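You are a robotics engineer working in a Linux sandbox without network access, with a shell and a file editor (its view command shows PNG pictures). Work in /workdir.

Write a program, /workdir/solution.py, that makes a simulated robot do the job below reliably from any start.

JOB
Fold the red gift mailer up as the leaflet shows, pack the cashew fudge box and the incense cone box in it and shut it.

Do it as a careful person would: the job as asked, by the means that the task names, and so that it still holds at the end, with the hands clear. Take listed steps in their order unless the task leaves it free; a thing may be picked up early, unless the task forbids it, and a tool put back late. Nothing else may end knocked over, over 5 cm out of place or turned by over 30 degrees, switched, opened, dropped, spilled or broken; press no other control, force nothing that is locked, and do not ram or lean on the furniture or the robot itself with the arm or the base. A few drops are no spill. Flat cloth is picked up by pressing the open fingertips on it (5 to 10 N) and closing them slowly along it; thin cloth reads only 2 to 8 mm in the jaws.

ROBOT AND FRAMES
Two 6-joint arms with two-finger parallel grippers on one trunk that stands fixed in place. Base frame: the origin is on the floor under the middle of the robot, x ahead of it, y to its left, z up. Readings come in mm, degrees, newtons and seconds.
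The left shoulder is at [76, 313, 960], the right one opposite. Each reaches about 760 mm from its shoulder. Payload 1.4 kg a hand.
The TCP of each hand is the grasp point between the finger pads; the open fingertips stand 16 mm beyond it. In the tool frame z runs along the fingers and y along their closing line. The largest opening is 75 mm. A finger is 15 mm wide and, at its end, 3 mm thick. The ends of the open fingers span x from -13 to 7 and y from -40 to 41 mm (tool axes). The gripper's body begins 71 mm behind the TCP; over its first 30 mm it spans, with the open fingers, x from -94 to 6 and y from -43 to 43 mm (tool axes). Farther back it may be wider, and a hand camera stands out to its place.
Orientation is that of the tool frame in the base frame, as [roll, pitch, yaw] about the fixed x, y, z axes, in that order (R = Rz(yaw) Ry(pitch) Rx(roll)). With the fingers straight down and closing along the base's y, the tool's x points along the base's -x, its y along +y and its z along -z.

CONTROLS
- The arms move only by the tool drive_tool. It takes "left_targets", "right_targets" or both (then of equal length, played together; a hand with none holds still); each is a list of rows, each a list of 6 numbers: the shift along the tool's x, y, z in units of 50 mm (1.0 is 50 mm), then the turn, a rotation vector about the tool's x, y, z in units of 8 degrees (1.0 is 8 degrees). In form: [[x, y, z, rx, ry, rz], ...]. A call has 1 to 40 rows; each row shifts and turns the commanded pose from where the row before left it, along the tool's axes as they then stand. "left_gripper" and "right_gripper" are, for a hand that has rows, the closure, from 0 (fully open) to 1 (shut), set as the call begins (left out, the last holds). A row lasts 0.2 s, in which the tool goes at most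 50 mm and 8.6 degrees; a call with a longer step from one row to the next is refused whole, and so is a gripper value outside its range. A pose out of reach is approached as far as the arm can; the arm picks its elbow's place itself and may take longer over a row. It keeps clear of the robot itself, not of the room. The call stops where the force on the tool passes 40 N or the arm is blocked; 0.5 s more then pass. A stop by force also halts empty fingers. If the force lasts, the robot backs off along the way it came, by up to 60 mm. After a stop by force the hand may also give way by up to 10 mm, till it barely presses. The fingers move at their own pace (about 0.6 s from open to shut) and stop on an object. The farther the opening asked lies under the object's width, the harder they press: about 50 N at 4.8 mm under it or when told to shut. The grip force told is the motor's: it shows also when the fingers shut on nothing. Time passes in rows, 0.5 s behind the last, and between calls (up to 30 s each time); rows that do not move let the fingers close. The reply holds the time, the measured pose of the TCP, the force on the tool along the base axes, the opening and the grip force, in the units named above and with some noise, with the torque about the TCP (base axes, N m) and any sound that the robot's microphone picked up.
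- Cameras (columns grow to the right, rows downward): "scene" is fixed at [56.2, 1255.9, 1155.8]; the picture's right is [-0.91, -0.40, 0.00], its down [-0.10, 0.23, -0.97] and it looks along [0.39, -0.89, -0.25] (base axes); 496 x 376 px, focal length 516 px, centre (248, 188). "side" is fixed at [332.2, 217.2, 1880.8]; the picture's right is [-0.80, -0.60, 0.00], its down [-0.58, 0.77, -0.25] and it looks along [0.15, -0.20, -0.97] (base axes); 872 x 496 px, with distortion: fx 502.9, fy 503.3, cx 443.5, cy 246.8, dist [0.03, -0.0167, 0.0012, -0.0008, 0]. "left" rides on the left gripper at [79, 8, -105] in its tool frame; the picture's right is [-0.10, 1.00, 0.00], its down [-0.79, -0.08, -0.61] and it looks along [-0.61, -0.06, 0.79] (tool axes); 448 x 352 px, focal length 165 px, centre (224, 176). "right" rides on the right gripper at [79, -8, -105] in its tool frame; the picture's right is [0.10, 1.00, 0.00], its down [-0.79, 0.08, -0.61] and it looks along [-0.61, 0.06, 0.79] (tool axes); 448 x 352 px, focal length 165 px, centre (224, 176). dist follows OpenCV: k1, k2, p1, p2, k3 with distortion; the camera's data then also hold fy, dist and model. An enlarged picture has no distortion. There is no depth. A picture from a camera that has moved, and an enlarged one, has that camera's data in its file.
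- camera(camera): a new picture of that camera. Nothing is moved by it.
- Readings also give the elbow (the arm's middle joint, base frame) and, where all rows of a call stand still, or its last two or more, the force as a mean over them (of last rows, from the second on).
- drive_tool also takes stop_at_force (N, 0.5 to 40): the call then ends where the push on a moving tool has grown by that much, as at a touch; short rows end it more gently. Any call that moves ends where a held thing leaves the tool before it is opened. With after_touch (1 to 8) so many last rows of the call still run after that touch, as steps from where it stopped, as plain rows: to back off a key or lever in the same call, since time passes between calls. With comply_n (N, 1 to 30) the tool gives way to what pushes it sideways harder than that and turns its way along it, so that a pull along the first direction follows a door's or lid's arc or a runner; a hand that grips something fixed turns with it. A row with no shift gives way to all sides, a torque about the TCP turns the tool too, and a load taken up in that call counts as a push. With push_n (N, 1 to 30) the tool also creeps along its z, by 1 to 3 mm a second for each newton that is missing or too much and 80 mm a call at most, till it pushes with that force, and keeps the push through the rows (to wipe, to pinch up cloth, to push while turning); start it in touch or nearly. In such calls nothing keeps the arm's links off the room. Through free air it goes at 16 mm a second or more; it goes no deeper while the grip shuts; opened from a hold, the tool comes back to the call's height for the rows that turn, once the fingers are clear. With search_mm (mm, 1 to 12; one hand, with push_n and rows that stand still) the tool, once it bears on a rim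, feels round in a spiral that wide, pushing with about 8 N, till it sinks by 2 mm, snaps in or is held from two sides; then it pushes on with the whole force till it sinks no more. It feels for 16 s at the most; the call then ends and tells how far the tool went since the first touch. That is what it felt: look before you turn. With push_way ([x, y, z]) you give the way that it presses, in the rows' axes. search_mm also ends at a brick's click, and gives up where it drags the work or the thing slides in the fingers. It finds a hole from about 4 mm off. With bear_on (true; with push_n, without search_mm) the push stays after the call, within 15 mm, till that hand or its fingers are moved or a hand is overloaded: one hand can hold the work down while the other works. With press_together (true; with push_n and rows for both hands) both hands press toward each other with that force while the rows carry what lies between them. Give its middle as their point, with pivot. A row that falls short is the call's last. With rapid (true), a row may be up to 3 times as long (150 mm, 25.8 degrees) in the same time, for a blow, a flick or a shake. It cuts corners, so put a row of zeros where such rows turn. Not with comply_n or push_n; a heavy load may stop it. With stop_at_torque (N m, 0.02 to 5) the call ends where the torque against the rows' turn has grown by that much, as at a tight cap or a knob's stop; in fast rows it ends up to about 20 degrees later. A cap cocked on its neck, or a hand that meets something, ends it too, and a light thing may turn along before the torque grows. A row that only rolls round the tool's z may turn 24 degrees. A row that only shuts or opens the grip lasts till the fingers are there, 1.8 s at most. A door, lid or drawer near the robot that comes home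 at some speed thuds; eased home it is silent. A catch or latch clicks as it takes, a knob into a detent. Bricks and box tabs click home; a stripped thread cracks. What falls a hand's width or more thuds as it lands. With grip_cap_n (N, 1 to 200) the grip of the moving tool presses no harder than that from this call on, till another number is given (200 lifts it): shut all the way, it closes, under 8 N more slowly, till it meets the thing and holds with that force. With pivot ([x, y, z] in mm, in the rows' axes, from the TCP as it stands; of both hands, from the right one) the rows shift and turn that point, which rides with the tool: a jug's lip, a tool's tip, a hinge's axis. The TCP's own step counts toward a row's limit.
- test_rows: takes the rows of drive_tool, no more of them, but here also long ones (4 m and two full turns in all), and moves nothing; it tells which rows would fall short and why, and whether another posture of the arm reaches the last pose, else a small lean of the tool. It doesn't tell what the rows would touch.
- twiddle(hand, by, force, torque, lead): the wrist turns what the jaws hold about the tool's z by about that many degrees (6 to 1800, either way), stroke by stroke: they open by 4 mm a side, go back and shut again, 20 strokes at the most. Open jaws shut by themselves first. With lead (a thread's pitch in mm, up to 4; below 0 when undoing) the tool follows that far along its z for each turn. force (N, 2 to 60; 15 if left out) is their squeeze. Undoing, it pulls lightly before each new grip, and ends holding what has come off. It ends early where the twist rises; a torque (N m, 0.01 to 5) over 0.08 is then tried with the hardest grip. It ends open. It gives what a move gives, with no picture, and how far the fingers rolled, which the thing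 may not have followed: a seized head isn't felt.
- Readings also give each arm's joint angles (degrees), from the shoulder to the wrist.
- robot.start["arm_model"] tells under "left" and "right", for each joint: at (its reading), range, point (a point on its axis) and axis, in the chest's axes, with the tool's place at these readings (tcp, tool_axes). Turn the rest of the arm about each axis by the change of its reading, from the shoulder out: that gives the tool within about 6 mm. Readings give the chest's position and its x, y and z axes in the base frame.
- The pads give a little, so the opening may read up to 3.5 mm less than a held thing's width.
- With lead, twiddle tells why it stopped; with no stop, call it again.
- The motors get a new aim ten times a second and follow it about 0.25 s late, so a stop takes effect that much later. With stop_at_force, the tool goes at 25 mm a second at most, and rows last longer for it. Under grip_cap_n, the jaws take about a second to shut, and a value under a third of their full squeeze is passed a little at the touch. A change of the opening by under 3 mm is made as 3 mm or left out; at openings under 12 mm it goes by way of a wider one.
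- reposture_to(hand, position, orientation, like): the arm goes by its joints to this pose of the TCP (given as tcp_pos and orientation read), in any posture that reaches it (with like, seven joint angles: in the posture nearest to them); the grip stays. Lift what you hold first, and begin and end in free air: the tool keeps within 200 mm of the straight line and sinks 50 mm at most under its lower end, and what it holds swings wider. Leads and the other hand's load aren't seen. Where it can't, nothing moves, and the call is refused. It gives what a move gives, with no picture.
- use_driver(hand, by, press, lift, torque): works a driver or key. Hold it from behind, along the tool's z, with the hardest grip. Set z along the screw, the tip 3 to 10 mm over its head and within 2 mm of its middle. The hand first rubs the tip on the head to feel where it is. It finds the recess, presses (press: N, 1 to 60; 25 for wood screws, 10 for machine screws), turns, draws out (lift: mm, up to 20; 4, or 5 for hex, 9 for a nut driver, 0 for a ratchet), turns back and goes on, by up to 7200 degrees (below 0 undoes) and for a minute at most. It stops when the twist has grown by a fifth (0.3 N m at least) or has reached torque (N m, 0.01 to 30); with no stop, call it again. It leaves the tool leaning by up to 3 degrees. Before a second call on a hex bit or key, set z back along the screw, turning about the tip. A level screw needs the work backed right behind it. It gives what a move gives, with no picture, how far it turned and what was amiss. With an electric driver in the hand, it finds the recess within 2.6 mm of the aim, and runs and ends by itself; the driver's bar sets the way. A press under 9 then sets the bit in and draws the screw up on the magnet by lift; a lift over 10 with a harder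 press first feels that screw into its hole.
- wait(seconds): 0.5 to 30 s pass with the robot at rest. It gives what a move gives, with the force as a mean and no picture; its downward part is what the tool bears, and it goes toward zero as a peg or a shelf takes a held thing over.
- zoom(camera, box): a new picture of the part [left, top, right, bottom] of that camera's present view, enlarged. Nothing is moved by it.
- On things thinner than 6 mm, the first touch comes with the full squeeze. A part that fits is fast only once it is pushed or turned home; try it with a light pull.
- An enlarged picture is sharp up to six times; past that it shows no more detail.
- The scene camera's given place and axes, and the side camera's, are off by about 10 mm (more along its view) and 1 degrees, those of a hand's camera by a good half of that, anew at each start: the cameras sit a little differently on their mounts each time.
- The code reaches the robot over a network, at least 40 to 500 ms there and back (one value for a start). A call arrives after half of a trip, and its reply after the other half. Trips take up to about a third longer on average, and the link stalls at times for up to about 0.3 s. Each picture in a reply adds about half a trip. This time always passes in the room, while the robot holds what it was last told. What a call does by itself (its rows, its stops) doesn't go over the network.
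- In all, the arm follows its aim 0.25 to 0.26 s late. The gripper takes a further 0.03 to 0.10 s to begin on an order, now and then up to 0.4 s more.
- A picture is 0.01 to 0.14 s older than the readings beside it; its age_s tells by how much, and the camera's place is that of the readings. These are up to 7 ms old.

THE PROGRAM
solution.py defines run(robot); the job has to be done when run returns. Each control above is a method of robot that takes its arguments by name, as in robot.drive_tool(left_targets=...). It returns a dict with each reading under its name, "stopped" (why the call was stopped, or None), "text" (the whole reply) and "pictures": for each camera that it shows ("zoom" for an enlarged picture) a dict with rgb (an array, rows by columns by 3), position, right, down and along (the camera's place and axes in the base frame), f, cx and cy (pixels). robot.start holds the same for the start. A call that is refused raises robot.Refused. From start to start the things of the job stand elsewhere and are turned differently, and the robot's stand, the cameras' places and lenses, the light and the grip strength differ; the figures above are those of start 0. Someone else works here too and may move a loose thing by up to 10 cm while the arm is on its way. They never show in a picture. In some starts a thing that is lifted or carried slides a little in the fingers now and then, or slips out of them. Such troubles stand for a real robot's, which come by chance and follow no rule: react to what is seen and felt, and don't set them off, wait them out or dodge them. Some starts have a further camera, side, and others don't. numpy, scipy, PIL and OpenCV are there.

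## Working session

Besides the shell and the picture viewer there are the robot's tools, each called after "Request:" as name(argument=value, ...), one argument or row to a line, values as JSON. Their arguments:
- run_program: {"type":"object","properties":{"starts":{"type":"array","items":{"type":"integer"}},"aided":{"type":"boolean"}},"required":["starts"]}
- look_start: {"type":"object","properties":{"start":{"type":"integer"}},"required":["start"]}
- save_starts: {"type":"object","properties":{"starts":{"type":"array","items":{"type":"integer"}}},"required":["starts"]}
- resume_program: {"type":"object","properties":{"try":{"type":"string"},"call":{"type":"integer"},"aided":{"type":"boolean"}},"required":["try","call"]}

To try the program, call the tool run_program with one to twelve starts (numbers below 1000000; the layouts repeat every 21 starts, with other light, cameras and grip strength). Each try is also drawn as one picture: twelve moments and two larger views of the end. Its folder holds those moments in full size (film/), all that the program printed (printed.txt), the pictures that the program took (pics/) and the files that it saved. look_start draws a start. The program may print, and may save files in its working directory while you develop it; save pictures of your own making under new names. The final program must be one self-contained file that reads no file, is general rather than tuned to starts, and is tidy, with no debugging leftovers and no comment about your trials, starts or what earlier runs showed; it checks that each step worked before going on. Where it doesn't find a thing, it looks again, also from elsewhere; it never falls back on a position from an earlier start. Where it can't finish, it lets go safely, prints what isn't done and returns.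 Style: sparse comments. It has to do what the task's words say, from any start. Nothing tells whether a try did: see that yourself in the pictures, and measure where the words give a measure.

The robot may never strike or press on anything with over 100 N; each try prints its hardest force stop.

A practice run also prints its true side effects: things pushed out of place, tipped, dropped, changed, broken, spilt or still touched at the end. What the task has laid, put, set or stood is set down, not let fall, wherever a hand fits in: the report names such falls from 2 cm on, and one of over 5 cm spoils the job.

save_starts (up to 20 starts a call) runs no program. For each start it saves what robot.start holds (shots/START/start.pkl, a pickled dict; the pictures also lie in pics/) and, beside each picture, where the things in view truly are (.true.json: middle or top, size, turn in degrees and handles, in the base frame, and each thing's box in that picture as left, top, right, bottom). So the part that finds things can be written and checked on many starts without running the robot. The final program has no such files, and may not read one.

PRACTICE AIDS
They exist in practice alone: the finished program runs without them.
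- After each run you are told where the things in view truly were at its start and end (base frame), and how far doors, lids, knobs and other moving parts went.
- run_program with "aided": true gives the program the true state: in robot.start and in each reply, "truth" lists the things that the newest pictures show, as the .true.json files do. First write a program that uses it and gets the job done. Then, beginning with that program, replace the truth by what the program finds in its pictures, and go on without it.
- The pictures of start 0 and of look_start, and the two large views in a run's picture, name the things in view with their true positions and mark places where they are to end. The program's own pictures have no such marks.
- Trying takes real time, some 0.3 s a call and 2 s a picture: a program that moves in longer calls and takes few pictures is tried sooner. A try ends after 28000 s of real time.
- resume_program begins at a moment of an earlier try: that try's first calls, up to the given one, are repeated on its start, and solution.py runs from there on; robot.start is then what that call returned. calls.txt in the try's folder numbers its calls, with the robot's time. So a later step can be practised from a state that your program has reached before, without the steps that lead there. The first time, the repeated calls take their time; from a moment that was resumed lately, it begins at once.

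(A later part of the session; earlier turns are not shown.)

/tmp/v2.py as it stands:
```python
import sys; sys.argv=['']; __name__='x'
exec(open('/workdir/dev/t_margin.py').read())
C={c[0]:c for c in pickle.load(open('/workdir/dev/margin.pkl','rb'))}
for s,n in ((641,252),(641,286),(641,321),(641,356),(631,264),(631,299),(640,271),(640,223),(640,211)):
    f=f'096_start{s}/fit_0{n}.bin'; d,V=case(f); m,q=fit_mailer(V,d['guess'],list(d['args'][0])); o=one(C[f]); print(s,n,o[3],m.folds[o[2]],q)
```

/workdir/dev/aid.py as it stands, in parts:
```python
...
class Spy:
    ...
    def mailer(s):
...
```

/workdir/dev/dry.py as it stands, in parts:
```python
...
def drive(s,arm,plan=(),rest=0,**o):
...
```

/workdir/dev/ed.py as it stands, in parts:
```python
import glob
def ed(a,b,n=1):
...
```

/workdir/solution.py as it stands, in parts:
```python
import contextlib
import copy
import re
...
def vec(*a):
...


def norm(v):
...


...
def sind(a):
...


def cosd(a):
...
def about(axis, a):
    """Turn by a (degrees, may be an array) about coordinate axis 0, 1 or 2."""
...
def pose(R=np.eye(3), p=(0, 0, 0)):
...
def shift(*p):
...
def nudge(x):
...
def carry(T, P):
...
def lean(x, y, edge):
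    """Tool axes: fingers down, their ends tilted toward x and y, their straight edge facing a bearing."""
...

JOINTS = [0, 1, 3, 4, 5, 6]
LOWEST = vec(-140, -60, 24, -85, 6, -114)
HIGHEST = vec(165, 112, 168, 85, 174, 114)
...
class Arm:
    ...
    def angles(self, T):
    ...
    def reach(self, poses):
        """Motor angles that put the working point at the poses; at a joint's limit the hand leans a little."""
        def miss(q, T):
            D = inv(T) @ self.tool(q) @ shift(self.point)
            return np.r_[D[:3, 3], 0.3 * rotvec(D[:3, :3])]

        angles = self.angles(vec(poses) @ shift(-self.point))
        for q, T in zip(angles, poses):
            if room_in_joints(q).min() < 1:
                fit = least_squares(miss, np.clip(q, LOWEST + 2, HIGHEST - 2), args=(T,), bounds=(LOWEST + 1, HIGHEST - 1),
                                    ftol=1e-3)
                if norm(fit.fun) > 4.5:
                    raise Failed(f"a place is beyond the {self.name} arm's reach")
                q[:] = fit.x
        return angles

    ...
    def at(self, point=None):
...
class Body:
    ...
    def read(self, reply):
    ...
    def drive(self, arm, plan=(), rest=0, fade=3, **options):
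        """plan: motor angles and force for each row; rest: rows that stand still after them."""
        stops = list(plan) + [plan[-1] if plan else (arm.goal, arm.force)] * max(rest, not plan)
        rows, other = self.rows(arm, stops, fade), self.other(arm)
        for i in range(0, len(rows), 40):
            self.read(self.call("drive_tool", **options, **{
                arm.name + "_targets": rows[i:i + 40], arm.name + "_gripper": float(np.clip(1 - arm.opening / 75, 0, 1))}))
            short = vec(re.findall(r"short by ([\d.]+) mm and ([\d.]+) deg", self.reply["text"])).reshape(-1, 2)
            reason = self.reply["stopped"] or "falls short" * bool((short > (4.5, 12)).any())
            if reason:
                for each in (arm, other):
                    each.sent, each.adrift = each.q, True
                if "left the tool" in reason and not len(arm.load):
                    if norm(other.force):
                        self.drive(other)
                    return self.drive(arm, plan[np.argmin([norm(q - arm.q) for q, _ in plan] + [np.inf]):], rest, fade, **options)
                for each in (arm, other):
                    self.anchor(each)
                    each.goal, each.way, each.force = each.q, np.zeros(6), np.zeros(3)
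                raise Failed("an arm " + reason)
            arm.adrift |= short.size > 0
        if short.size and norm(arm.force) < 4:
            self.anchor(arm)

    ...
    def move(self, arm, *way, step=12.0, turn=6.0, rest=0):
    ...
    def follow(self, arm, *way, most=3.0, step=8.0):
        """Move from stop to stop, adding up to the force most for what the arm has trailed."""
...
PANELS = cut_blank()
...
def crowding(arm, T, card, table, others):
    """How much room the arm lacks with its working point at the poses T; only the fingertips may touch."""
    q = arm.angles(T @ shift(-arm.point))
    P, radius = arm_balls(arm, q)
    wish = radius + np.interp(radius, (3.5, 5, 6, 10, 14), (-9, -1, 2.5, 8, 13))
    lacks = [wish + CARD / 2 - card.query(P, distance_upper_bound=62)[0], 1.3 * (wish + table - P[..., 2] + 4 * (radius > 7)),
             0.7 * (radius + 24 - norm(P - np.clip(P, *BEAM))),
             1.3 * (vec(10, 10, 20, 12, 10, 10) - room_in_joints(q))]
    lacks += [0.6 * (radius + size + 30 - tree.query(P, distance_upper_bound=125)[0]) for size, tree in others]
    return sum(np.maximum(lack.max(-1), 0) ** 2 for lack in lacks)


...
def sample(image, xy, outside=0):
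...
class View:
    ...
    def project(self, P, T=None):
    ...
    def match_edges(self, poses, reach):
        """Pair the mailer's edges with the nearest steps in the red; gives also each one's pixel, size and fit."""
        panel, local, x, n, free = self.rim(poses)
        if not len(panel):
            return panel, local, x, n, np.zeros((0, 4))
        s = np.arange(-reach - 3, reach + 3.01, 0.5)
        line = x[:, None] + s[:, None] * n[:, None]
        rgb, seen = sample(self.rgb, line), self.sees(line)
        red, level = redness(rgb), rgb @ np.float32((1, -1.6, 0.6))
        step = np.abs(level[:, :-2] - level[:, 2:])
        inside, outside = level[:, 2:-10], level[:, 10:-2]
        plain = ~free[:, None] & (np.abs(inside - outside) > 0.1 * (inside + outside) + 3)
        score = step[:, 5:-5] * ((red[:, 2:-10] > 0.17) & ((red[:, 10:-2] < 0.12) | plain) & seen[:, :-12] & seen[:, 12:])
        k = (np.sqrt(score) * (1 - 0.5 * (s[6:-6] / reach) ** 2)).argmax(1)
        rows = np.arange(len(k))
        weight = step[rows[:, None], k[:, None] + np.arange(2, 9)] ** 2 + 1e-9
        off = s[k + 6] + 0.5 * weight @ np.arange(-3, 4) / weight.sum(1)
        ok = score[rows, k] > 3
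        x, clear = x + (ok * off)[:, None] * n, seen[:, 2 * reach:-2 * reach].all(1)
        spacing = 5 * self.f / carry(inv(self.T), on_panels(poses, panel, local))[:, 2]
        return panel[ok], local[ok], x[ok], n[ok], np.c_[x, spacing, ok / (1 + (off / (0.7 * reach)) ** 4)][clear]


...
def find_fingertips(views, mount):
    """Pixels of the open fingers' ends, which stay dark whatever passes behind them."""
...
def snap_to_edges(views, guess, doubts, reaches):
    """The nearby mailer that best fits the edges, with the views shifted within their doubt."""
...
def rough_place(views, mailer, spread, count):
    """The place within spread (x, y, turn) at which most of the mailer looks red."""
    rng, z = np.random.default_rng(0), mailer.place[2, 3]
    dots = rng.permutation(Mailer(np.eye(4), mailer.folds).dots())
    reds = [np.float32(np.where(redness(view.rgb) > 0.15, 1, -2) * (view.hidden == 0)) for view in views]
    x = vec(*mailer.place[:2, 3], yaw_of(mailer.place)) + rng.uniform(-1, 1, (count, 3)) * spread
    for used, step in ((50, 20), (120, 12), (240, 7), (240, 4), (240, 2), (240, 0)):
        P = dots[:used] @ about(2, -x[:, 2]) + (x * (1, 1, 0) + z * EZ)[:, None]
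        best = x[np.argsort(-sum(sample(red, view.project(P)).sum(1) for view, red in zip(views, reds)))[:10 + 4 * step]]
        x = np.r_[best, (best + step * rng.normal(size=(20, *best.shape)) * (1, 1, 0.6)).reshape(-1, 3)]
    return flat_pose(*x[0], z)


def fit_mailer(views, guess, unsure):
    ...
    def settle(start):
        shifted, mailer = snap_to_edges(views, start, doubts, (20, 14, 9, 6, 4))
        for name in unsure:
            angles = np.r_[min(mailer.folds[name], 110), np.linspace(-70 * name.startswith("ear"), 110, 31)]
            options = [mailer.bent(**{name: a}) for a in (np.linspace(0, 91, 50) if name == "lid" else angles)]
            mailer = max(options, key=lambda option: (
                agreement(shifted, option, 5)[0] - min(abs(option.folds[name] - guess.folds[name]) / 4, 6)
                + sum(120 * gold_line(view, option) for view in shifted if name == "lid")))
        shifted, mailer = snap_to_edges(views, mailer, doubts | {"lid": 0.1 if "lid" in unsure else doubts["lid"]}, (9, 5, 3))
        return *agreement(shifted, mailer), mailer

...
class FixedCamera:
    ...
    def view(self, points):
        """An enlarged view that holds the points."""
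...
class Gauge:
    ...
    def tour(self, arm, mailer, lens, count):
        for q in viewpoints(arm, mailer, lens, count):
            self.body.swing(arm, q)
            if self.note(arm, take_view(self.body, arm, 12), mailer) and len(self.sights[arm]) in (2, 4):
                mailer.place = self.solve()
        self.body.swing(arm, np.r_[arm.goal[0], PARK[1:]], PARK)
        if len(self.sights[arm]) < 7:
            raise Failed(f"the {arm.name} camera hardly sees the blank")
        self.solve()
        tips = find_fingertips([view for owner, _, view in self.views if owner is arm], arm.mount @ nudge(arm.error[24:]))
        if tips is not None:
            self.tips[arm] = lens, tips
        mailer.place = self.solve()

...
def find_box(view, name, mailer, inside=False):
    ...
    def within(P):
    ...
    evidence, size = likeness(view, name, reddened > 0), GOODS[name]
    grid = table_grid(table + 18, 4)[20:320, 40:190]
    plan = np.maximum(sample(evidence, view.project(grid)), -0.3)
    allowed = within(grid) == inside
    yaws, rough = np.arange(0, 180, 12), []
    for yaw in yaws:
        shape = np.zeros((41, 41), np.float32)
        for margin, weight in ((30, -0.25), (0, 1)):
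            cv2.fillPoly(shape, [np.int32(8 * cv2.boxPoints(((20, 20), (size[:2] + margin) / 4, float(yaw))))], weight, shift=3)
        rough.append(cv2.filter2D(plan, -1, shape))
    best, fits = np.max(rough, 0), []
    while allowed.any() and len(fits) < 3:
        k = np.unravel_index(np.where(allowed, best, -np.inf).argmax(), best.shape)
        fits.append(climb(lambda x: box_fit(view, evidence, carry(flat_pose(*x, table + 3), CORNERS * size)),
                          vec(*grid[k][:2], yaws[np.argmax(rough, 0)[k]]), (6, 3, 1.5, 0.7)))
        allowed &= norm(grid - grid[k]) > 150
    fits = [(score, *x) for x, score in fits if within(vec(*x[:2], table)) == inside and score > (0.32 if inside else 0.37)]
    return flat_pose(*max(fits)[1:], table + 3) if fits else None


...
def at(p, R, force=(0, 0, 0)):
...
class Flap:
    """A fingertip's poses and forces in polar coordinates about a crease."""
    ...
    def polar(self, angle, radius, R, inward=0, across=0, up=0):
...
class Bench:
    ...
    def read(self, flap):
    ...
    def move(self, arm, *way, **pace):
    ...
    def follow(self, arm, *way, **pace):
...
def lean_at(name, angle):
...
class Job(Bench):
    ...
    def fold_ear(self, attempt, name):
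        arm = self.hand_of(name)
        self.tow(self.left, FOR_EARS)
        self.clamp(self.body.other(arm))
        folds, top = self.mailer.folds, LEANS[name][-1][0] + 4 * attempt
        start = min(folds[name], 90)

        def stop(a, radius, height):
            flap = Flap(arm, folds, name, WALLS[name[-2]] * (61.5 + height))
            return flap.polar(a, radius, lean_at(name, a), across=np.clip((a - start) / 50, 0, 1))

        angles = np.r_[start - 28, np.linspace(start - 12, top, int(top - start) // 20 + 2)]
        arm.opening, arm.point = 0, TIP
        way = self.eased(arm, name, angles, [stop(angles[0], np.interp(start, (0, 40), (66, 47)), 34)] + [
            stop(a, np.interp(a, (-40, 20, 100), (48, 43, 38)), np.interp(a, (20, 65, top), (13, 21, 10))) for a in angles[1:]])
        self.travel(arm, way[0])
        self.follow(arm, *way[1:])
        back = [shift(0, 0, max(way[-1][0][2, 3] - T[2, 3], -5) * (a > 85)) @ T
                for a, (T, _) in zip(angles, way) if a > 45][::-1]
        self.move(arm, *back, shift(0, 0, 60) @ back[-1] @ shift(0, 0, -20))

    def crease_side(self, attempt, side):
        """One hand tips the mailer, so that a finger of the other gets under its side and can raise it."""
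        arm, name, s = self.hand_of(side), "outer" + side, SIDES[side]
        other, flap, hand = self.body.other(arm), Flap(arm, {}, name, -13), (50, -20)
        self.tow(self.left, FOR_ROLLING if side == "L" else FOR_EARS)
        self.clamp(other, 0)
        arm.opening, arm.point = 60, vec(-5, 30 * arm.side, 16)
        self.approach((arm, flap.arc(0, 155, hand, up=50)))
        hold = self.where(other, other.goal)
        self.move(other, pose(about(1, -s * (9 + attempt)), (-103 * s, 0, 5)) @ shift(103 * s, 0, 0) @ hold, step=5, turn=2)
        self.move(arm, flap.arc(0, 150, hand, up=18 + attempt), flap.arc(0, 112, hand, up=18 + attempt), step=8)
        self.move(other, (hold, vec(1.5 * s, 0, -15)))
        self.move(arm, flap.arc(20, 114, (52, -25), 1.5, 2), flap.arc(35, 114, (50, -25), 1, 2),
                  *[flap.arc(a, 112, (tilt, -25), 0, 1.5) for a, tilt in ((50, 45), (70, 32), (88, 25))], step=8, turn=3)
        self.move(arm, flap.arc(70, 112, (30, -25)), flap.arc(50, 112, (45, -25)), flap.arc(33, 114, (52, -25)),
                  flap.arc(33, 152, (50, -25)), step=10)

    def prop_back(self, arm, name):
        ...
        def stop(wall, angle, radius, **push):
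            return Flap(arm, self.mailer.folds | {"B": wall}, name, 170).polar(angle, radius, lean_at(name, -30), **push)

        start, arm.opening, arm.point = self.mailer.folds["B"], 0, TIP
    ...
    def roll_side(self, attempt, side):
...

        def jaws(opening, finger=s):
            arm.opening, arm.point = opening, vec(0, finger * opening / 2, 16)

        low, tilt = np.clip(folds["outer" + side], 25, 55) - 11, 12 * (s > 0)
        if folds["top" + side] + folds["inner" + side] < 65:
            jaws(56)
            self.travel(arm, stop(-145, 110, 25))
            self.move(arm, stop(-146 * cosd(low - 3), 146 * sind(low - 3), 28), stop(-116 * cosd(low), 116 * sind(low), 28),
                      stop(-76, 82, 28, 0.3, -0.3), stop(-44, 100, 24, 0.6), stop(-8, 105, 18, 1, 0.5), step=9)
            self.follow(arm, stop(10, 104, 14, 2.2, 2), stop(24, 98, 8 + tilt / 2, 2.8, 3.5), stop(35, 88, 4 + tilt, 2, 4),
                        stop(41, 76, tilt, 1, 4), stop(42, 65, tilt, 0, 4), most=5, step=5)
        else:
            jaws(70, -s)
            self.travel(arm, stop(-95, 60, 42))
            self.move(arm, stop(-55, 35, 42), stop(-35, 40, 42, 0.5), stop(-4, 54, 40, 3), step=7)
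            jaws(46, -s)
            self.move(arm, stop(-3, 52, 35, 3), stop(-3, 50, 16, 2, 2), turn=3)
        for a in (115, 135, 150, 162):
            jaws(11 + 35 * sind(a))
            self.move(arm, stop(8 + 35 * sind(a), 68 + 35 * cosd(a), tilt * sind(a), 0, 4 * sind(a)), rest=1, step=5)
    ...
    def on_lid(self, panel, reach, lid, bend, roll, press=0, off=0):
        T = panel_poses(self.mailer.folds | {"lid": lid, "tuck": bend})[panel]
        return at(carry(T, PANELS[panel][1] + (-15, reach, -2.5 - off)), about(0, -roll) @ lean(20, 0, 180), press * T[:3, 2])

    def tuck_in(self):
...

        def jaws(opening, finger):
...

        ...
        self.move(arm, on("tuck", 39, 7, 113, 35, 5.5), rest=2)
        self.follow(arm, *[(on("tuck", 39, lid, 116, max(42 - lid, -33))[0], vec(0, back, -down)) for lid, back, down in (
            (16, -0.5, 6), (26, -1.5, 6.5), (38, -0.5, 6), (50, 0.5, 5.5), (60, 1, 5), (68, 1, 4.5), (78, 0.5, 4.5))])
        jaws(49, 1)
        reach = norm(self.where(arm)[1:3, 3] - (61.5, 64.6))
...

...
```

```bash
cd /workdir && cp solution.py /tmp/before.py && grep -n JOINTS dev/*.py | head -3; python3 - <<'E'
exec(open('/workdir/dev/ed.py').read())
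ed('JOINTS = [0, 1, 3, 4, 5, 6]\n','')
ed('import contextlib\n','''"""Fold the gift mailer, pack the two boxes in it and shut it."""

import contextlib
''')
ed('''fit = least_squares(miss, np.clip(q, LOWEST + 2, HIGHEST - 2), args=(T,), bounds=(LOWEST + 1, HIGHEST - 1),
                                    ftol=1e-3)''','''fit = least_squares(miss, np.clip(q, LOWEST + 2, HIGHEST - 2), args=(T,),
                                    bounds=(LOWEST + 1, HIGHEST - 1), ftol=1e-3)''')
ed('''rows[i:i + 40], arm.name + "_gripper"''','''rows[i:i + 40],
                arm.name + "_gripper"''')
ed('''                    return self.drive(arm, plan[np.argmin([norm(q - arm.q) for q, _ in plan] + [np.inf]):], rest, fade, **options)
''','''                    reached = np.argmin([norm(q - arm.q) for q, _ in plan] + [np.inf])
                    return self.drive(arm, plan[reached:], rest, fade, **options)
''')
ed('''distance_upper_bound=62)[0], 1.3''','''distance_upper_bound=62)[0],
             1.3''')
ed('''        score = step[:, 5:-5] * ((red[:, 2:-10] > 0.17) & ((red[:, 10:-2] < 0.12) | plain) & seen[:, :-12] & seen[:, 12:])
''','''        edge = (red[:, 2:-10] > 0.17) & ((red[:, 10:-2] < 0.12) | plain)
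        score = step[:, 5:-5] * (edge & seen[:, :-12] & seen[:, 12:])
''')
ed('''        best = x[np.argsort(-sum(sample(red, view.project(P)).sum(1) for view, red in zip(views, reds)))[:10 + 4 * step]]
''','''        score = sum(sample(red, view.project(P)).sum(1) for view, red in zip(views, reds))
        best = x[np.argsort(-score)[:10 + 4 * step]]
''')
ed('''        shifted, mailer = snap_to_edges(views, mailer, doubts | {"lid": 0.1 if "lid" in unsure else doubts["lid"]}, (9, 5, 3))
''','''        shifted, mailer = snap_to_edges(views, mailer, doubts | {"lid": 0.1} if "lid" in unsure else doubts, (9, 5, 3))
''')
ed('''        tips = find_fingertips([view for owner, _, view in self.views if owner is arm], arm.mount @ nudge(arm.error[24:]))
''','''        own = [view for owner, _, view in self.views if owner is arm]
        tips = find_fingertips(own, arm.mount @ nudge(arm.error[24:]))
''')
ed('''            cv2.fillPoly(shape, [np.int32(8 * cv2.boxPoints(((20, 20), (size[:2] + margin) / 4, float(yaw))))], weight, shift=3)
''','''            outline = cv2.boxPoints(((20, 20), (size[:2] + margin) / 4, float(yaw)))
            cv2.fillPoly(shape, [np.int32(8 * outline)], weight, shift=3)
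''')
ed('''    fits = [(score, *x) for x, score in fits if within(vec(*x[:2], table)) == inside and score > (0.32 if inside else 0.37)]
''','''    least = 0.32 if inside else 0.37
    fits = [(score, *x) for x, score in fits if within(vec(*x[:2], table)) == inside and score > least]
''')
ed('''(13, 21, 10))) for a in angles[1:]])''','''(13, 21, 10)))
            for a in angles[1:]])''')
ed('''        self.move(other, pose(about(1, -s * (9 + attempt)), (-103 * s, 0, 5)) @ shift(103 * s, 0, 0) @ hold, step=5, turn=2)
''','''        tipped = pose(about(1, -s * (9 + attempt)), (-103 * s, 0, 5)) @ shift(103 * s, 0, 0)
        self.move(other, tipped @ hold, step=5, turn=2)
''')
ed('''((50, 45), (70, 32), (88, 25))], step=8, turn=3)''','''((50, 45), (70, 32), (88, 25))],
                  step=8, turn=3)''')
ed('''            return Flap(arm, self.mailer.folds | {"B": wall}, name, 170).polar(angle, radius, lean_at(name, -30), **push)
''','''            flap = Flap(arm, self.mailer.folds | {"B": wall}, name, 170)
            return flap.polar(angle, radius, lean_at(name, -30), **push)
''')
ed('''            self.move(arm, stop(-146 * cosd(low - 3), 146 * sind(low - 3), 28), stop(-116 * cosd(low), 116 * sind(low), 28),
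''','''            self.move(arm, *[stop(-r * cosd(a), r * sind(a), 28) for r, a in ((146, low - 3), (116, low))],
''')
ed('''2.8, 3.5), stop(35, 88, 4 + tilt, 2, 4),
                        stop(41, 76, tilt, 1, 4), stop(42, 65, tilt, 0, 4), most=5, step=5)''','''2.8, 3.5),
                        stop(35, 88, 4 + tilt, 2, 4), stop(41, 76, tilt, 1, 4), stop(42, 65, tilt, 0, 4),
                        most=5, step=5)''')
ed('''        return at(carry(T, PANELS[panel][1] + (-15, reach, -2.5 - off)), about(0, -roll) @ lean(20, 0, 180), press * T[:3, 2])
''','''        spot = carry(T, PANELS[panel][1] + (-15, reach, -2.5 - off))
        return at(spot, about(0, -roll) @ lean(20, 0, 180), press * T[:3, 2])
''')
ed('''        self.follow(arm, *[(on("tuck", 39, lid, 116, max(42 - lid, -33))[0], vec(0, back, -down)) for lid, back, down in (
            (16, -0.5, 6), (26, -1.5, 6.5), (38, -0.5, 6), (50, 0.5, 5.5), (60, 1, 5), (68, 1, 4.5), (78, 0.5, 4.5))])
''','''        way = (16, -0.5, 6), (26, -1.5, 6.5), (38, -0.5, 6), (50, 0.5, 5.5), (60, 1, 5), (68, 1, 4.5), (78, 0.5, 4.5)
        self.follow(arm, *[(on("tuck", 39, lid, 116, max(42 - lid, -33))[0], vec(0, back, -down))
                           for lid, back, down in way])
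''')
E
cat src/*.py > solution.py; awk 'length>120{print FILENAME": "FNR": "$0}' src/*.py; diff /tmp/before.py solution.py | grep -c '^>' ; python3 dev/dry.py 3 2>&1 | tail -8 | cut -c1-200; python3 /tmp/v2.py | cut -c1-100; python3 dev/t_box.py '095_*' 2>&1 | tail -3 | cut -c1-200
```

```text
38
3 11 lock the right wall [400. 202.] card=(-10,rf3,wingR,press_top)
3 13 lock the left wall [400. 202.] card=(-12,lj5,tuck,press_top)
641 252 (np.float64(9.696105145402157), np.float64(104.0)) 84.2305420416631 0.9385810160078623
641 286 (np.float64(13.209819921139342), np.float64(110.0)) 90.16607586814136 0.9380880432999801
641 321 (np.float64(11.448769078174678), np.float64(110.0)) 94.84027168450321 0.9341963946378447
641 356 (np.float64(10.861405259510036), np.float64(110.0)) 97.46858903055588 0.9296709202997627
631 264 (np.float64(6.093143569929111), np.float64(104.0)) 83.90923694139852 0.9255505134753953
631 299 (np.float64(6.925048685950685), np.float64(110.0)) 86.29033965411011 0.922976322609273
640 271 (np.float64(13.22844189550915), np.float64(68.0)) 86.64073589580828 0.860256979384742
640 223 (np.float64(-38.98300601454247), np.float64(-4.0)) -3.430781394988554 0.863031286765068
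640 211 (np.float64(-28.263066519962962), np.float64(-4.0)) -3.1918817609274477 0.7463750865063342
    d=load(f[14:]); v=unview(d['views'][0]); t=d['true']; m=d.get('mailer')
  File "<string>", line 6, in load
IsADirectoryError: [Errno 21] Is a directory: '/workdir/runs/095_start505'
```

```bash
cd /workdir && head -5 dev/t_box.py | cut -c1-200; python3 dev/t_box.py '095_start51[12]/box_*' 2>&1 | tail -4 | cut -c1-200; cp -r src old/src_097; cmp <(cat src/*.py) solution.py && echo same
```

```text
# t_box.py GLOB... [show]
exec(open('/workdir/dev/lib.py').read())
import sys
ims=[]; _lk=likeness
def likeness(*a):
512/box_0423_c in true 0.65 err 1,-1,0 s0.66
512/box_0425_i  true 0.14 err 4,10,0 s0.62
512/box_0444_i  true 0.10 err 3,8,1 s0.82
512/box_0464_i in true 0.11 err 1,-9,-2 s0.63
same
```

Request:
run_program(
  starts=[738,741,743,747,748,751,752,753,754,746,745,736],
)

```text
start 738: the program ran to its end; ended at 1083 s after 567 calls; force stops 0; side effects: none; picture: runs/097_start738/film.png
truly, at the start (base frame, mm): red gift mailer middle [487.0, 167.0, 741.0], turned -61.0 degrees; cashew fudge box middle [421.0, -309.0, 753.0], turned -107.0 degrees; red gift mailer inside top [490.0, 169.0, 743.0], turned -61.0 degrees; incense cone box middle [510.0, -334.0, 752.0], turned -102.0 degrees; red gift mailer left inner wall middle [388.0, 346.0, 741.0], turned to 0.0 degrees (shut 90.0, open 0.0); red gift mailer right front ear middle [467.0, 11.0, 741.0], turned to -0.0 degrees (shut 90.0, open 0.0); red gift mailer left wall top middle [405.0, 316.0, 741.0], turned to 0.0 degrees (shut 90.0, open 0.0); red gift mailer left outer wall middle [422.0, 285.0, 741.0], turned to 0.0 degrees (shut 90.0, open 0.0); red gift mailer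 left back ear middle [506.0, 322.0, 741.0], turned to 0.0 degrees (shut 90.0, open 0.0); gold gift tray middle [464.0, -321.0, 746.0], turned -105.0 degrees; red gift mailer front wall middle [405.0, 122.0, 741.0], turned to 0.0 degrees (shut 90.0, open 0.0); red gift mailer left front ear middle [345.0, 234.0, 741.0], turned to -0.0 degrees (shut 90.0, open 0.0); red gift mailer right wall top middle [568.0, 18.0, 741.0], turned to 0.0 degrees (shut 90.0, open 0.0); red gift mailer right outer wall middle [551.0, 48.0, 741.0], turned to 0.0 degrees (shut 90.0, open 0.0); red gift mailer right inner wall middle [585.0, -12.0, 741.0], turned to 0.0 degrees (shut 90.0, open 0.0); red gift mailer left lid wing middle [594.0, 357.0, 741.0], turned to 0.0 degrees (shut 90.0, open 0.0)
truly, at the end (base frame, mm): red gift mailer middle [430.0, 195.0, 741.0], turned -12.0 degrees; cashew fudge box middle [443.0, 223.0, 752.0], turned -11.0 degrees; red gift mailer inside top [431.0, 199.0, 743.0], turned -12.0 degrees; incense cone box middle [431.0, 165.0, 751.0], turned 170.0 degrees; red gift mailer left wall top middle [332.0, 216.0, 805.0], turned to 90.3 degrees (shut 90.0, open 0.0); red gift mailer left back ear middle [339.0, 249.0, 771.0], turned to 89.6 degrees (shut 90.0, open 0.0); red gift mailer left lid wing middle [341.0, 214.0, 779.0], turned to 93.6 degrees (shut 90.0, open 0.0); red gift mailer left outer wall middle [328.0, 217.0, 773.0], turned to 89.6 degrees (shut 90.0, open 0.0); red gift mailer left inner wall middle [335.0, 215.0, 773.0], turned to 89.0 degrees (shut 90.0, open 0.0); red gift mailer left front ear middle [325.0, 183.0, 772.0], turned to 89.5 degrees (shut 90.0, open 0.0); red gift mailer lid middle [430.0, 196.0, 802.0], turned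 to 91.0 degrees (shut 90.0, open 0.0); red gift mailer back wall middle [442.0, 255.0, 773.0], turned to 91.2 degrees (shut 90.0, open 0.0); red gift mailer tuck flap middle [417.0, 138.0, 772.0], turned to 88.6 degrees (shut 90.0, open 0.0); red gift mailer front wall middle [417.0, 135.0, 773.0], turned to 89.2 degrees (shut 90.0, open 0.0); gold gift tray middle [464.0, -321.0, 746.0], turned -105.0 degrees; red gift mailer right wall top middle [528.0, 175.0, 805.0], turned to 89.1 degrees (shut 90.0, open 0.0)
truly, parts that move: red gift mailer left inner wall turns from 90 (shut) to 0 (open) degrees: 0 at the start, 0 to 109.8 on the way, 89 at the end; red gift mailer right front ear turns from 90 (shut) to 0 (open) degrees: -0 at the start, -39.1 to 163.3 on the way, 89.5 at the end; red gift mailer left wall top turns from 90 (shut) to 0 (open) degrees: 0 at the start, 0 to 99.8 on the way, 90.3 at the end; red gift mailer left outer wall turns from 90 (shut) to 0 (open) degrees: 0 at the start, 0 to 90.4 on the way, 89.6 at the end; red gift mailer left back ear turns from 90 (shut) to 0 (open) degrees: 0 at the start, -67.1 to 158.1 on the way, 89.6 at the end; red gift mailer front wall turns from 90 (shut) to 0 (open) degrees: 0 at the start, 0 to 152.2 on the way, 89.2 at the end; red gift mailer left front ear turns from 90 (shut) to 0 (open) degrees: -0 at the start, -39.1 to 168.1 on the way, 89.5 at the end; red gift mailer right wall top turns from 90 (shut) to 0 (open) degrees: 0 at the start, 0 to 99.1 on the way, 89.1 at the end

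start 741: the program ran to its end; ended at 1279 s after 634 calls; force stops 0; side effects: none; picture: runs/097_start741/film.png
truly, at the start (base frame, mm): red gift mailer middle [387.0, 230.0, 741.0], turned -92.0 degrees; cashew fudge box middle [463.0, -158.0, 753.0], turned 135.0 degrees; red gift mailer inside top [391.0, 230.0, 743.0], turned -92.0 degrees; incense cone box middle [400.0, -227.0, 752.0], turned 140.0 degrees; red gift mailer right inner wall middle [381.0, 26.0, 741.0], turned to 0.0 degrees (shut 90.0, open 0.0); red gift mailer right front ear middle [292.0, 106.0, 741.0], turned to -0.0 degrees (shut 90.0, open 0.0); red gift mailer right wall top middle [382.0, 60.0, 741.0], turned to 0.0 degrees (shut 90.0, open 0.0); red gift mailer front wall middle [295.0, 233.0, 741.0], turned to 0.0 degrees (shut 90.0, open 0.0); red gift mailer right outer wall middle [383.0, 95.0, 741.0], turned to 0.0 degrees (shut 90.0, open 0.0); red gift mailer left front ear middle [300.0, 360.0, 741.0], turned to -0.0 degrees (shut 90.0, open 0.0); gold gift tray middle [433.0, -191.0, 746.0], turned 137.0 degrees; red gift mailer left outer wall middle [391.0, 365.0, 741.0], turned to 0.0 degrees (shut 90.0, open 0.0); red gift mailer back wall middle [480.0, 227.0, 741.0], turned to -0.0 degrees (shut 90.0, open 0.0); red gift mailer left wall top middle [393.0, 400.0, 741.0], turned to 0.0 degrees (shut 90.0, open 0.0); red gift mailer right back ear middle [475.0, 100.0, 741.0], turned to 0.0 degrees (shut 90.0, open 0.0); red gift mailer left back ear middle [483.0, 355.0, 741.0], turned to 0.0 degrees (shut 90.0, open 0.0)
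truly, at the end (base frame, mm): red gift mailer middle [440.0, 196.0, 741.0], turned -10.0 degrees; cashew fudge box middle [451.0, 221.0, 752.0], turned -10.0 degrees; red gift mailer inside top [440.0, 200.0, 743.0], turned -10.0 degrees; incense cone box middle [439.0, 167.0, 751.0], turned -9.0 degrees; red gift mailer left wall top middle [341.0, 213.0, 805.0], turned to 89.6 degrees (shut 90.0, open 0.0); red gift mailer left back ear middle [347.0, 246.0, 771.0], turned to 89.6 degrees (shut 90.0, open 0.0); red gift mailer left lid wing middle [351.0, 212.0, 779.0], turned to 95.0 degrees (shut 90.0, open 0.0); red gift mailer left outer wall middle [338.0, 214.0, 773.0], turned to 89.6 degrees (shut 90.0, open 0.0); red gift mailer left inner wall middle [345.0, 213.0, 774.0], turned to 89.8 degrees (shut 90.0, open 0.0); red gift mailer left front ear middle [335.0, 179.0, 772.0], turned to 89.5 degrees (shut 90.0, open 0.0); red gift mailer lid middle [440.0, 196.0, 802.0], turned to 91.0 degrees (shut 90.0, open 0.0); red gift mailer back wall middle [450.0, 256.0, 773.0], turned to 91.2 degrees (shut 90.0, open 0.0); red gift mailer tuck flap middle [429.0, 138.0, 772.0], turned to 88.6 degrees (shut 90.0, open 0.0); red gift mailer front wall middle [429.0, 135.0, 773.0], turned to 89.2 degrees (shut 90.0, open 0.0); gold gift tray middle [433.0, -192.0, 746.0], turned 137.0 degrees; red gift mailer right wall top middle [538.0, 178.0, 805.0], turned to 89.8 degrees (shut 90.0, open 0.0)
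truly, parts that move: red gift mailer right inner wall turns from 90 (shut) to 0 (open) degrees: 0 at the start, 0 to 109.7 on the way, 89.6 at the end; red gift mailer right front ear turns from 90 (shut) to 0 (open) degrees: -0 at the start, -49.5 to 163.7 on the way, 89.5 at the end; red gift mailer right wall top turns from 90 (shut) to 0 (open) degrees: 0 at the start, 0 to 99.3 on the way, 89.8 at the end; red gift mailer front wall turns from 90 (shut) to 0 (open) degrees: 0 at the start, 0 to 154.9 on the way, 89.2 at the end; red gift mailer right outer wall turns from 90 (shut) to 0 (open) degrees: 0 at the start, 0 to 90.4 on the way, 89.6 at the end; red gift mailer left front ear turns from 90 (shut) to 0 (open) degrees: -0 at the start, -49.5 to 164.8 on the way, 89.5 at the end; red gift mailer left outer wall turns from 90 (shut) to 0 (open) degrees: 0 at the start, 0 to 90.4 on the way, 89.6 at the end; red gift mailer back wall turns from 90 (shut) to 0 (open) degrees: -0 at the start, -0 to 158 on the way, 91.2 at the end

start 743: the program ran to its end; ended at 1353 s after 639 calls; force stops 0; side effects: none; picture: runs/097_start743/film.png
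truly, at the start (base frame, mm): red gift mailer middle [449.0, 131.0, 741.0], turned -61.0 degrees; cashew fudge box middle [326.0, -264.0, 753.0], turned -93.0 degrees; red gift mailer inside top [452.0, 133.0, 743.0], turned -61.0 degrees; incense cone box middle [419.0, -266.0, 752.0], turned -88.0 degrees; red gift mailer front wall middle [368.0, 85.0, 741.0], turned to 0.0 degrees (shut 90.0, open 0.0); red gift mailer left front ear middle [306.0, 197.0, 741.0], turned to -0.0 degrees (shut 90.0, open 0.0); red gift mailer left outer wall middle [382.0, 248.0, 741.0], turned to 0.0 degrees (shut 90.0, open 0.0); red gift mailer right front ear middle [432.0, -25.0, 741.0], turned to -0.0 degrees (shut 90.0, open 0.0); red gift mailer left wall top middle [365.0, 279.0, 741.0], turned to 0.0 degrees (shut 90.0, open 0.0); red gift mailer left inner wall middle [348.0, 309.0, 741.0], turned to 0.0 degrees (shut 90.0, open 0.0); red gift mailer right outer wall middle [515.0, 13.0, 741.0], turned to 0.0 degrees (shut 90.0, open 0.0); red gift mailer back wall middle [530.0, 177.0, 741.0], turned to -0.0 degrees (shut 90.0, open 0.0); red gift mailer left back ear middle [466.0, 287.0, 741.0], turned to 0.0 degrees (shut 90.0, open 0.0); red gift mailer right wall top middle [532.0, -17.0, 741.0], turned to 0.0 degrees (shut 90.0, open 0.0); gold gift tray middle [371.0, -265.0, 746.0], turned -91.0 degrees; red gift mailer right back ear middle [591.0, 65.0, 741.0], turned to 0.0 degrees (shut 90.0, open 0.0)
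truly, at the end (base frame, mm): red gift mailer middle [434.0, 205.0, 741.0], turned -11.0 degrees; cashew fudge box middle [446.0, 234.0, 752.0], turned -8.0 degrees; red gift mailer inside top [435.0, 209.0, 743.0], turned -11.0 degrees; incense cone box middle [442.0, 177.0, 751.0], turned 171.0 degrees; red gift mailer left wall top middle [335.0, 224.0, 805.0], turned to 90.1 degrees (shut 90.0, open 0.0); red gift mailer left back ear middle [342.0, 257.0, 771.0], turned to 89.6 degrees (shut 90.0, open 0.0); red gift mailer left lid wing middle [347.0, 222.0, 779.0], turned to 97.5 degrees (shut 90.0, open 0.0); red gift mailer left outer wall middle [332.0, 224.0, 773.0], turned to 89.6 degrees (shut 90.0, open 0.0); red gift mailer left inner wall middle [339.0, 223.0, 773.0], turned to 89.3 degrees (shut 90.0, open 0.0); red gift mailer left front ear middle [329.0, 190.0, 772.0], turned to 89.5 degrees (shut 90.0, open 0.0); red gift mailer lid middle [434.0, 206.0, 802.0], turned to 91.4 degrees (shut 90.0, open 0.0); red gift mailer back wall middle [445.0, 265.0, 773.0], turned to 90.8 degrees (shut 90.0, open 0.0); gold gift tray middle [384.0, -265.0, 746.0], turned -91.0 degrees; red gift mailer tuck flap middle [423.0, 147.0, 772.0], turned to 88.2 degrees (shut 90.0, open 0.0); red gift mailer front wall middle [422.0, 144.0, 773.0], turned to 89.3 degrees (shut 90.0, open 0.0); red gift mailer right wall top middle [532.0, 187.0, 805.0], turned to 90.0 degrees (shut 90.0, open 0.0)
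truly, parts that move: red gift mailer front wall turns from 90 (shut) to 0 (open) degrees: 0 at the start, 0 to 159 on the way, 89.3 at the end; red gift mailer left front ear turns from 90 (shut) to 0 (open) degrees: -0 at the start, -61.4 to 162.9 on the way, 89.5 at the end; red gift mailer left outer wall turns from 90 (shut) to 0 (open) degrees: 0 at the start, 0 to 90.4 on the way, 89.6 at the end; red gift mailer right front ear turns from 90 (shut) to 0 (open) degrees: -0 at the start, -61.4 to 167.1 on the way, 89.5 at the end; red gift mailer left wall top turns from 90 (shut) to 0 (open) degrees: 0 at the start, 0 to 99.9 on the way, 90.1 at the end; red gift mailer left inner wall turns from 90 (shut) to 0 (open) degrees: 0 at the start, 0 to 107.9 on the way, 89.3 at the end; red gift mailer right outer wall turns from 90 (shut) to 0 (open) degrees: 0 at the start, 0 to 90.4 on the way, 89.6 at the end; red gift mailer back wall turns from 90 (shut) to 0 (open) degrees: -0 at the start, -0 to 162.8 on the way, 90.8 at the end

start 747: the program ran to its end; ended at 1022 s after 613 calls; force stops 0; side effects: none; picture: runs/097_start747/film.png
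truly, at the start (base frame, mm): red gift mailer middle [490.0, 243.0, 741.0], turned -59.0 degrees; cashew fudge box middle [441.0, -264.0, 753.0], turned 52.0 degrees; red gift mailer inside top [494.0, 245.0, 743.0], turned -59.0 degrees; incense cone box middle [365.0, -209.0, 752.0], turned 57.0 degrees; red gift mailer front wall middle [410.0, 196.0, 741.0], turned to 0.0 degrees (shut 90.0, open 0.0); red gift mailer left front ear middle [346.0, 306.0, 741.0], turned to -0.0 degrees (shut 90.0, open 0.0); red gift mailer right front ear middle [476.0, 86.0, 741.0], turned to -0.0 degrees (shut 90.0, open 0.0); red gift mailer left outer wall middle [422.0, 359.0, 741.0], turned to 0.0 degrees (shut 90.0, open 0.0); red gift mailer left wall top middle [404.0, 389.0, 741.0], turned to 0.0 degrees (shut 90.0, open 0.0); red gift mailer left inner wall middle [386.0, 419.0, 741.0], turned to 0.0 degrees (shut 90.0, open 0.0); red gift mailer right outer wall middle [559.0, 126.0, 741.0], turned to 0.0 degrees (shut 90.0, open 0.0); red gift mailer back wall middle [570.0, 290.0, 741.0], turned to -0.0 degrees (shut 90.0, open 0.0); red gift mailer right wall top middle [576.0, 96.0, 741.0], turned to 0.0 degrees (shut 90.0, open 0.0); gold gift tray middle [404.0, -237.0, 746.0], turned 54.0 degrees; red gift mailer left back ear middle [504.0, 399.0, 741.0], turned to 0.0 degrees (shut 90.0, open 0.0); red gift mailer right inner wall middle [594.0, 67.0, 741.0], turned to 0.0 degrees (shut 90.0, open 0.0)
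truly, at the end (base frame, mm): red gift mailer middle [423.0, 208.0, 741.0], turned -9.0 degrees; cashew fudge box middle [432.0, 238.0, 752.0], turned 172.0 degrees; red gift mailer inside top [424.0, 212.0, 743.0], turned -9.0 degrees; incense cone box middle [431.0, 180.0, 751.0], turned 175.0 degrees; red gift mailer left wall top middle [324.0, 223.0, 805.0], turned to 89.9 degrees (shut 90.0, open 0.0); red gift mailer left back ear middle [329.0, 256.0, 771.0], turned to 89.6 degrees (shut 90.0, open 0.0); red gift mailer left lid wing middle [334.0, 222.0, 779.0], turned to 94.5 degrees (shut 90.0, open 0.0); red gift mailer left outer wall middle [321.0, 224.0, 773.0], turned to 89.6 degrees (shut 90.0, open 0.0); red gift mailer left inner wall middle [328.0, 223.0, 774.0], turned to 89.4 degrees (shut 90.0, open 0.0); red gift mailer left front ear middle [319.0, 189.0, 772.0], turned to 89.5 degrees (shut 90.0, open 0.0); red gift mailer lid middle [423.0, 208.0, 802.0], turned to 91.0 degrees (shut 90.0, open 0.0); red gift mailer back wall middle [432.0, 268.0, 773.0], turned to 91.2 degrees (shut 90.0, open 0.0); gold gift tray middle [406.0, -238.0, 746.0], turned 54.0 degrees; red gift mailer tuck flap middle [414.0, 150.0, 772.0], turned to 88.6 degrees (shut 90.0, open 0.0); red gift mailer front wall middle [414.0, 147.0, 773.0], turned to 89.2 degrees (shut 90.0, open 0.0); red gift mailer right wall top middle [522.0, 193.0, 805.0], turned to 90.4 degrees (shut 90.0, open 0.0)
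truly, parts that move: red gift mailer front wall turns from 90 (shut) to 0 (open) degrees: 0 at the start, 0 to 152.1 on the way, 89.2 at the end; red gift mailer left front ear turns from 90 (shut) to 0 (open) degrees: -0 at the start, -40.9 to 168.2 on the way, 89.5 at the end; red gift mailer right front ear turns from 90 (shut) to 0 (open) degrees: -0 at the start, -40.9 to 161.8 on the way, 89.5 at the end; red gift mailer left outer wall turns from 90 (shut) to 0 (open) degrees: 0 at the start, 0 to 90.4 on the way, 89.6 at the end; red gift mailer left wall top turns from 90 (shut) to 0 (open) degrees: 0 at the start, 0 to 99.6 on the way, 89.9 at the end; red gift mailer left inner wall turns from 90 (shut) to 0 (open) degrees: 0 at the start, 0 to 108.2 on the way, 89.4 at the end; red gift mailer right outer wall turns from 90 (shut) to 0 (open) degrees: 0 at the start, 0 to 90.4 on the way, 89.6 at the end; red gift mailer back wall turns from 90 (shut) to 0 (open) degrees: -0 at the start, -0 to 159.4 on the way, 91.2 at the end

start 748: the program ran to its end; ended at 1044 s after 622 calls; force stops 0; side effects: none; picture: runs/097_start748/film.png
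truly, at the start (base frame, mm): red gift mailer middle [362.0, 336.0, 741.0], turned -56.0 degrees; cashew fudge box middle [458.0, -155.0, 753.0], turned 61.0 degrees; red gift mailer inside top [366.0, 338.0, 743.0], turned -56.0 degrees; incense cone box middle [376.0, -112.0, 752.0], turned 66.0 degrees; red gift mailer front wall middle [285.0, 285.0, 741.0], turned to 0.0 degrees (shut 90.0, open 0.0); red gift mailer right front ear middle [357.0, 179.0, 741.0], turned to -0.0 degrees (shut 90.0, open 0.0); gold gift tray middle [418.0, -134.0, 746.0], turned 63.0 degrees; red gift mailer right outer wall middle [438.0, 224.0, 741.0], turned to 0.0 degrees (shut 90.0, open 0.0); red gift mailer right wall top middle [457.0, 195.0, 741.0], turned to 0.0 degrees (shut 90.0, open 0.0); red gift mailer left front ear middle [215.0, 391.0, 741.0], turned to -0.0 degrees (shut 90.0, open 0.0); red gift mailer right inner wall middle [476.0, 167.0, 741.0], turned to 0.0 degrees (shut 90.0, open 0.0); red gift mailer back wall middle [440.0, 388.0, 741.0], turned to -0.0 degrees (shut 90.0, open 0.0); red gift mailer left outer wall middle [287.0, 448.0, 741.0], turned to 0.0 degrees (shut 90.0, open 0.0); red gift mailer right back ear middle [510.0, 281.0, 741.0], turned to 0.0 degrees (shut 90.0, open 0.0); red gift mailer left wall top middle [268.0, 477.0, 741.0], turned to 0.0 degrees (shut 90.0, open 0.0); red gift mailer left back ear middle [368.0, 493.0, 741.0], turned to 0.0 degrees (shut 90.0, open 0.0)
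truly, at the end (base frame, mm): red gift mailer middle [439.0, 199.0, 741.0], turned -10.0 degrees; cashew fudge box middle [450.0, 228.0, 752.0], turned 172.0 degrees; red gift mailer inside top [440.0, 203.0, 743.0], turned -10.0 degrees; incense cone box middle [450.0, 171.0, 751.0], turned 171.0 degrees; red gift mailer left wall top middle [341.0, 217.0, 805.0], turned to 89.7 degrees (shut 90.0, open 0.0); red gift mailer left back ear middle [347.0, 250.0, 771.0], turned to 89.6 degrees (shut 90.0, open 0.0); red gift mailer left lid wing middle [350.0, 215.0, 779.0], turned to 93.7 degrees (shut 90.0, open 0.0); red gift mailer left outer wall middle [337.0, 218.0, 773.0], turned to 89.6 degrees (shut 90.0, open 0.0); red gift mailer left inner wall middle [344.0, 216.0, 774.0], turned to 89.6 degrees (shut 90.0, open 0.0); red gift mailer left front ear middle [335.0, 183.0, 772.0], turned to 89.5 degrees (shut 90.0, open 0.0); red gift mailer lid middle [439.0, 199.0, 802.0], turned to 91.0 degrees (shut 90.0, open 0.0); red gift mailer back wall middle [450.0, 259.0, 773.0], turned to 91.2 degrees (shut 90.0, open 0.0); red gift mailer tuck flap middle [429.0, 141.0, 772.0], turned to 88.6 degrees (shut 90.0, open 0.0); red gift mailer front wall middle [428.0, 138.0, 773.0], turned to 89.2 degrees (shut 90.0, open 0.0); gold gift tray middle [419.0, -134.0, 746.0], turned 63.0 degrees; red gift mailer right wall top middle [538.0, 181.0, 804.0], turned to 91.9 degrees (shut 90.0, open 0.0)
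truly, parts that move: red gift mailer front wall turns from 90 (shut) to 0 (open) degrees: 0 at the start, 0 to 152.3 on the way, 89.2 at the end; red gift mailer right front ear turns from 90 (shut) to 0 (open) degrees: -0 at the start, -45.1 to 167.7 on the way, 89.5 at the end; red gift mailer right outer wall turns from 90 (shut) to 0 (open) degrees: 0 at the start, 0 to 90.4 on the way, 89.6 at the end; red gift mailer right wall top turns from 90 (shut) to 0 (open) degrees: 0 at the start, 0 to 97.8 on the way, 91.9 at the end; red gift mailer left front ear turns from 90 (shut) to 0 (open) degrees: -0 at the start, -45.1 to 172 on the way, 89.5 at the end; red gift mailer right inner wall turns from 90 (shut) to 0 (open) degrees: 0 at the start, 0 to 110 on the way, 87.4 at the end; red gift mailer back wall turns from 90 (shut) to 0 (open) degrees: -0 at the start, -0 to 161.6 on the way, 91.2 at the end; red gift mailer left outer wall turns from 90 (shut) to 0 (open) degrees: 0 at the start, 0 to 90.4 on the way, 89.6 at the end

start 751: the program ran to its end; ended at 1282 s after 768 calls; force stops 0; side effects: none; picture: runs/097_start751/film.png
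truly, at the start (base frame, mm): red gift mailer middle [459.0, 224.0, 741.0], turned -81.0 degrees; cashew fudge box middle [342.0, -142.0, 753.0], turned -123.0 degrees; red gift mailer inside top [463.0, 225.0, 743.0], turned -81.0 degrees; incense cone box middle [421.0, -190.0, 752.0], turned -118.0 degrees; red gift mailer front wall middle [368.0, 210.0, 741.0], turned to 0.0 degrees (shut 90.0, open 0.0); gold gift tray middle [380.0, -165.0, 746.0], turned -121.0 degrees; red gift mailer left front ear middle [349.0, 336.0, 741.0], turned to -0.0 degrees (shut 90.0, open 0.0); red gift mailer right front ear middle [388.0, 84.0, 741.0], turned to -0.0 degrees (shut 90.0, open 0.0); red gift mailer left outer wall middle [439.0, 358.0, 741.0], turned to 0.0 degrees (shut 90.0, open 0.0); red gift mailer left wall top middle [433.0, 392.0, 741.0], turned to 0.0 degrees (shut 90.0, open 0.0); red gift mailer right inner wall middle [491.0, 23.0, 741.0], turned to 0.0 degrees (shut 90.0, open 0.0); red gift mailer right wall top middle [486.0, 56.0, 741.0], turned to 0.0 degrees (shut 90.0, open 0.0); red gift mailer right outer wall middle [480.0, 91.0, 741.0], turned to 0.0 degrees (shut 90.0, open 0.0); red gift mailer left inner wall middle [428.0, 426.0, 741.0], turned to 0.0 degrees (shut 90.0, open 0.0); red gift mailer back wall middle [552.0, 239.0, 741.0], turned to -0.0 degrees (shut 90.0, open 0.0); red gift mailer left back ear middle [530.0, 364.0, 741.0], turned to 0.0 degrees (shut 90.0, open 0.0)
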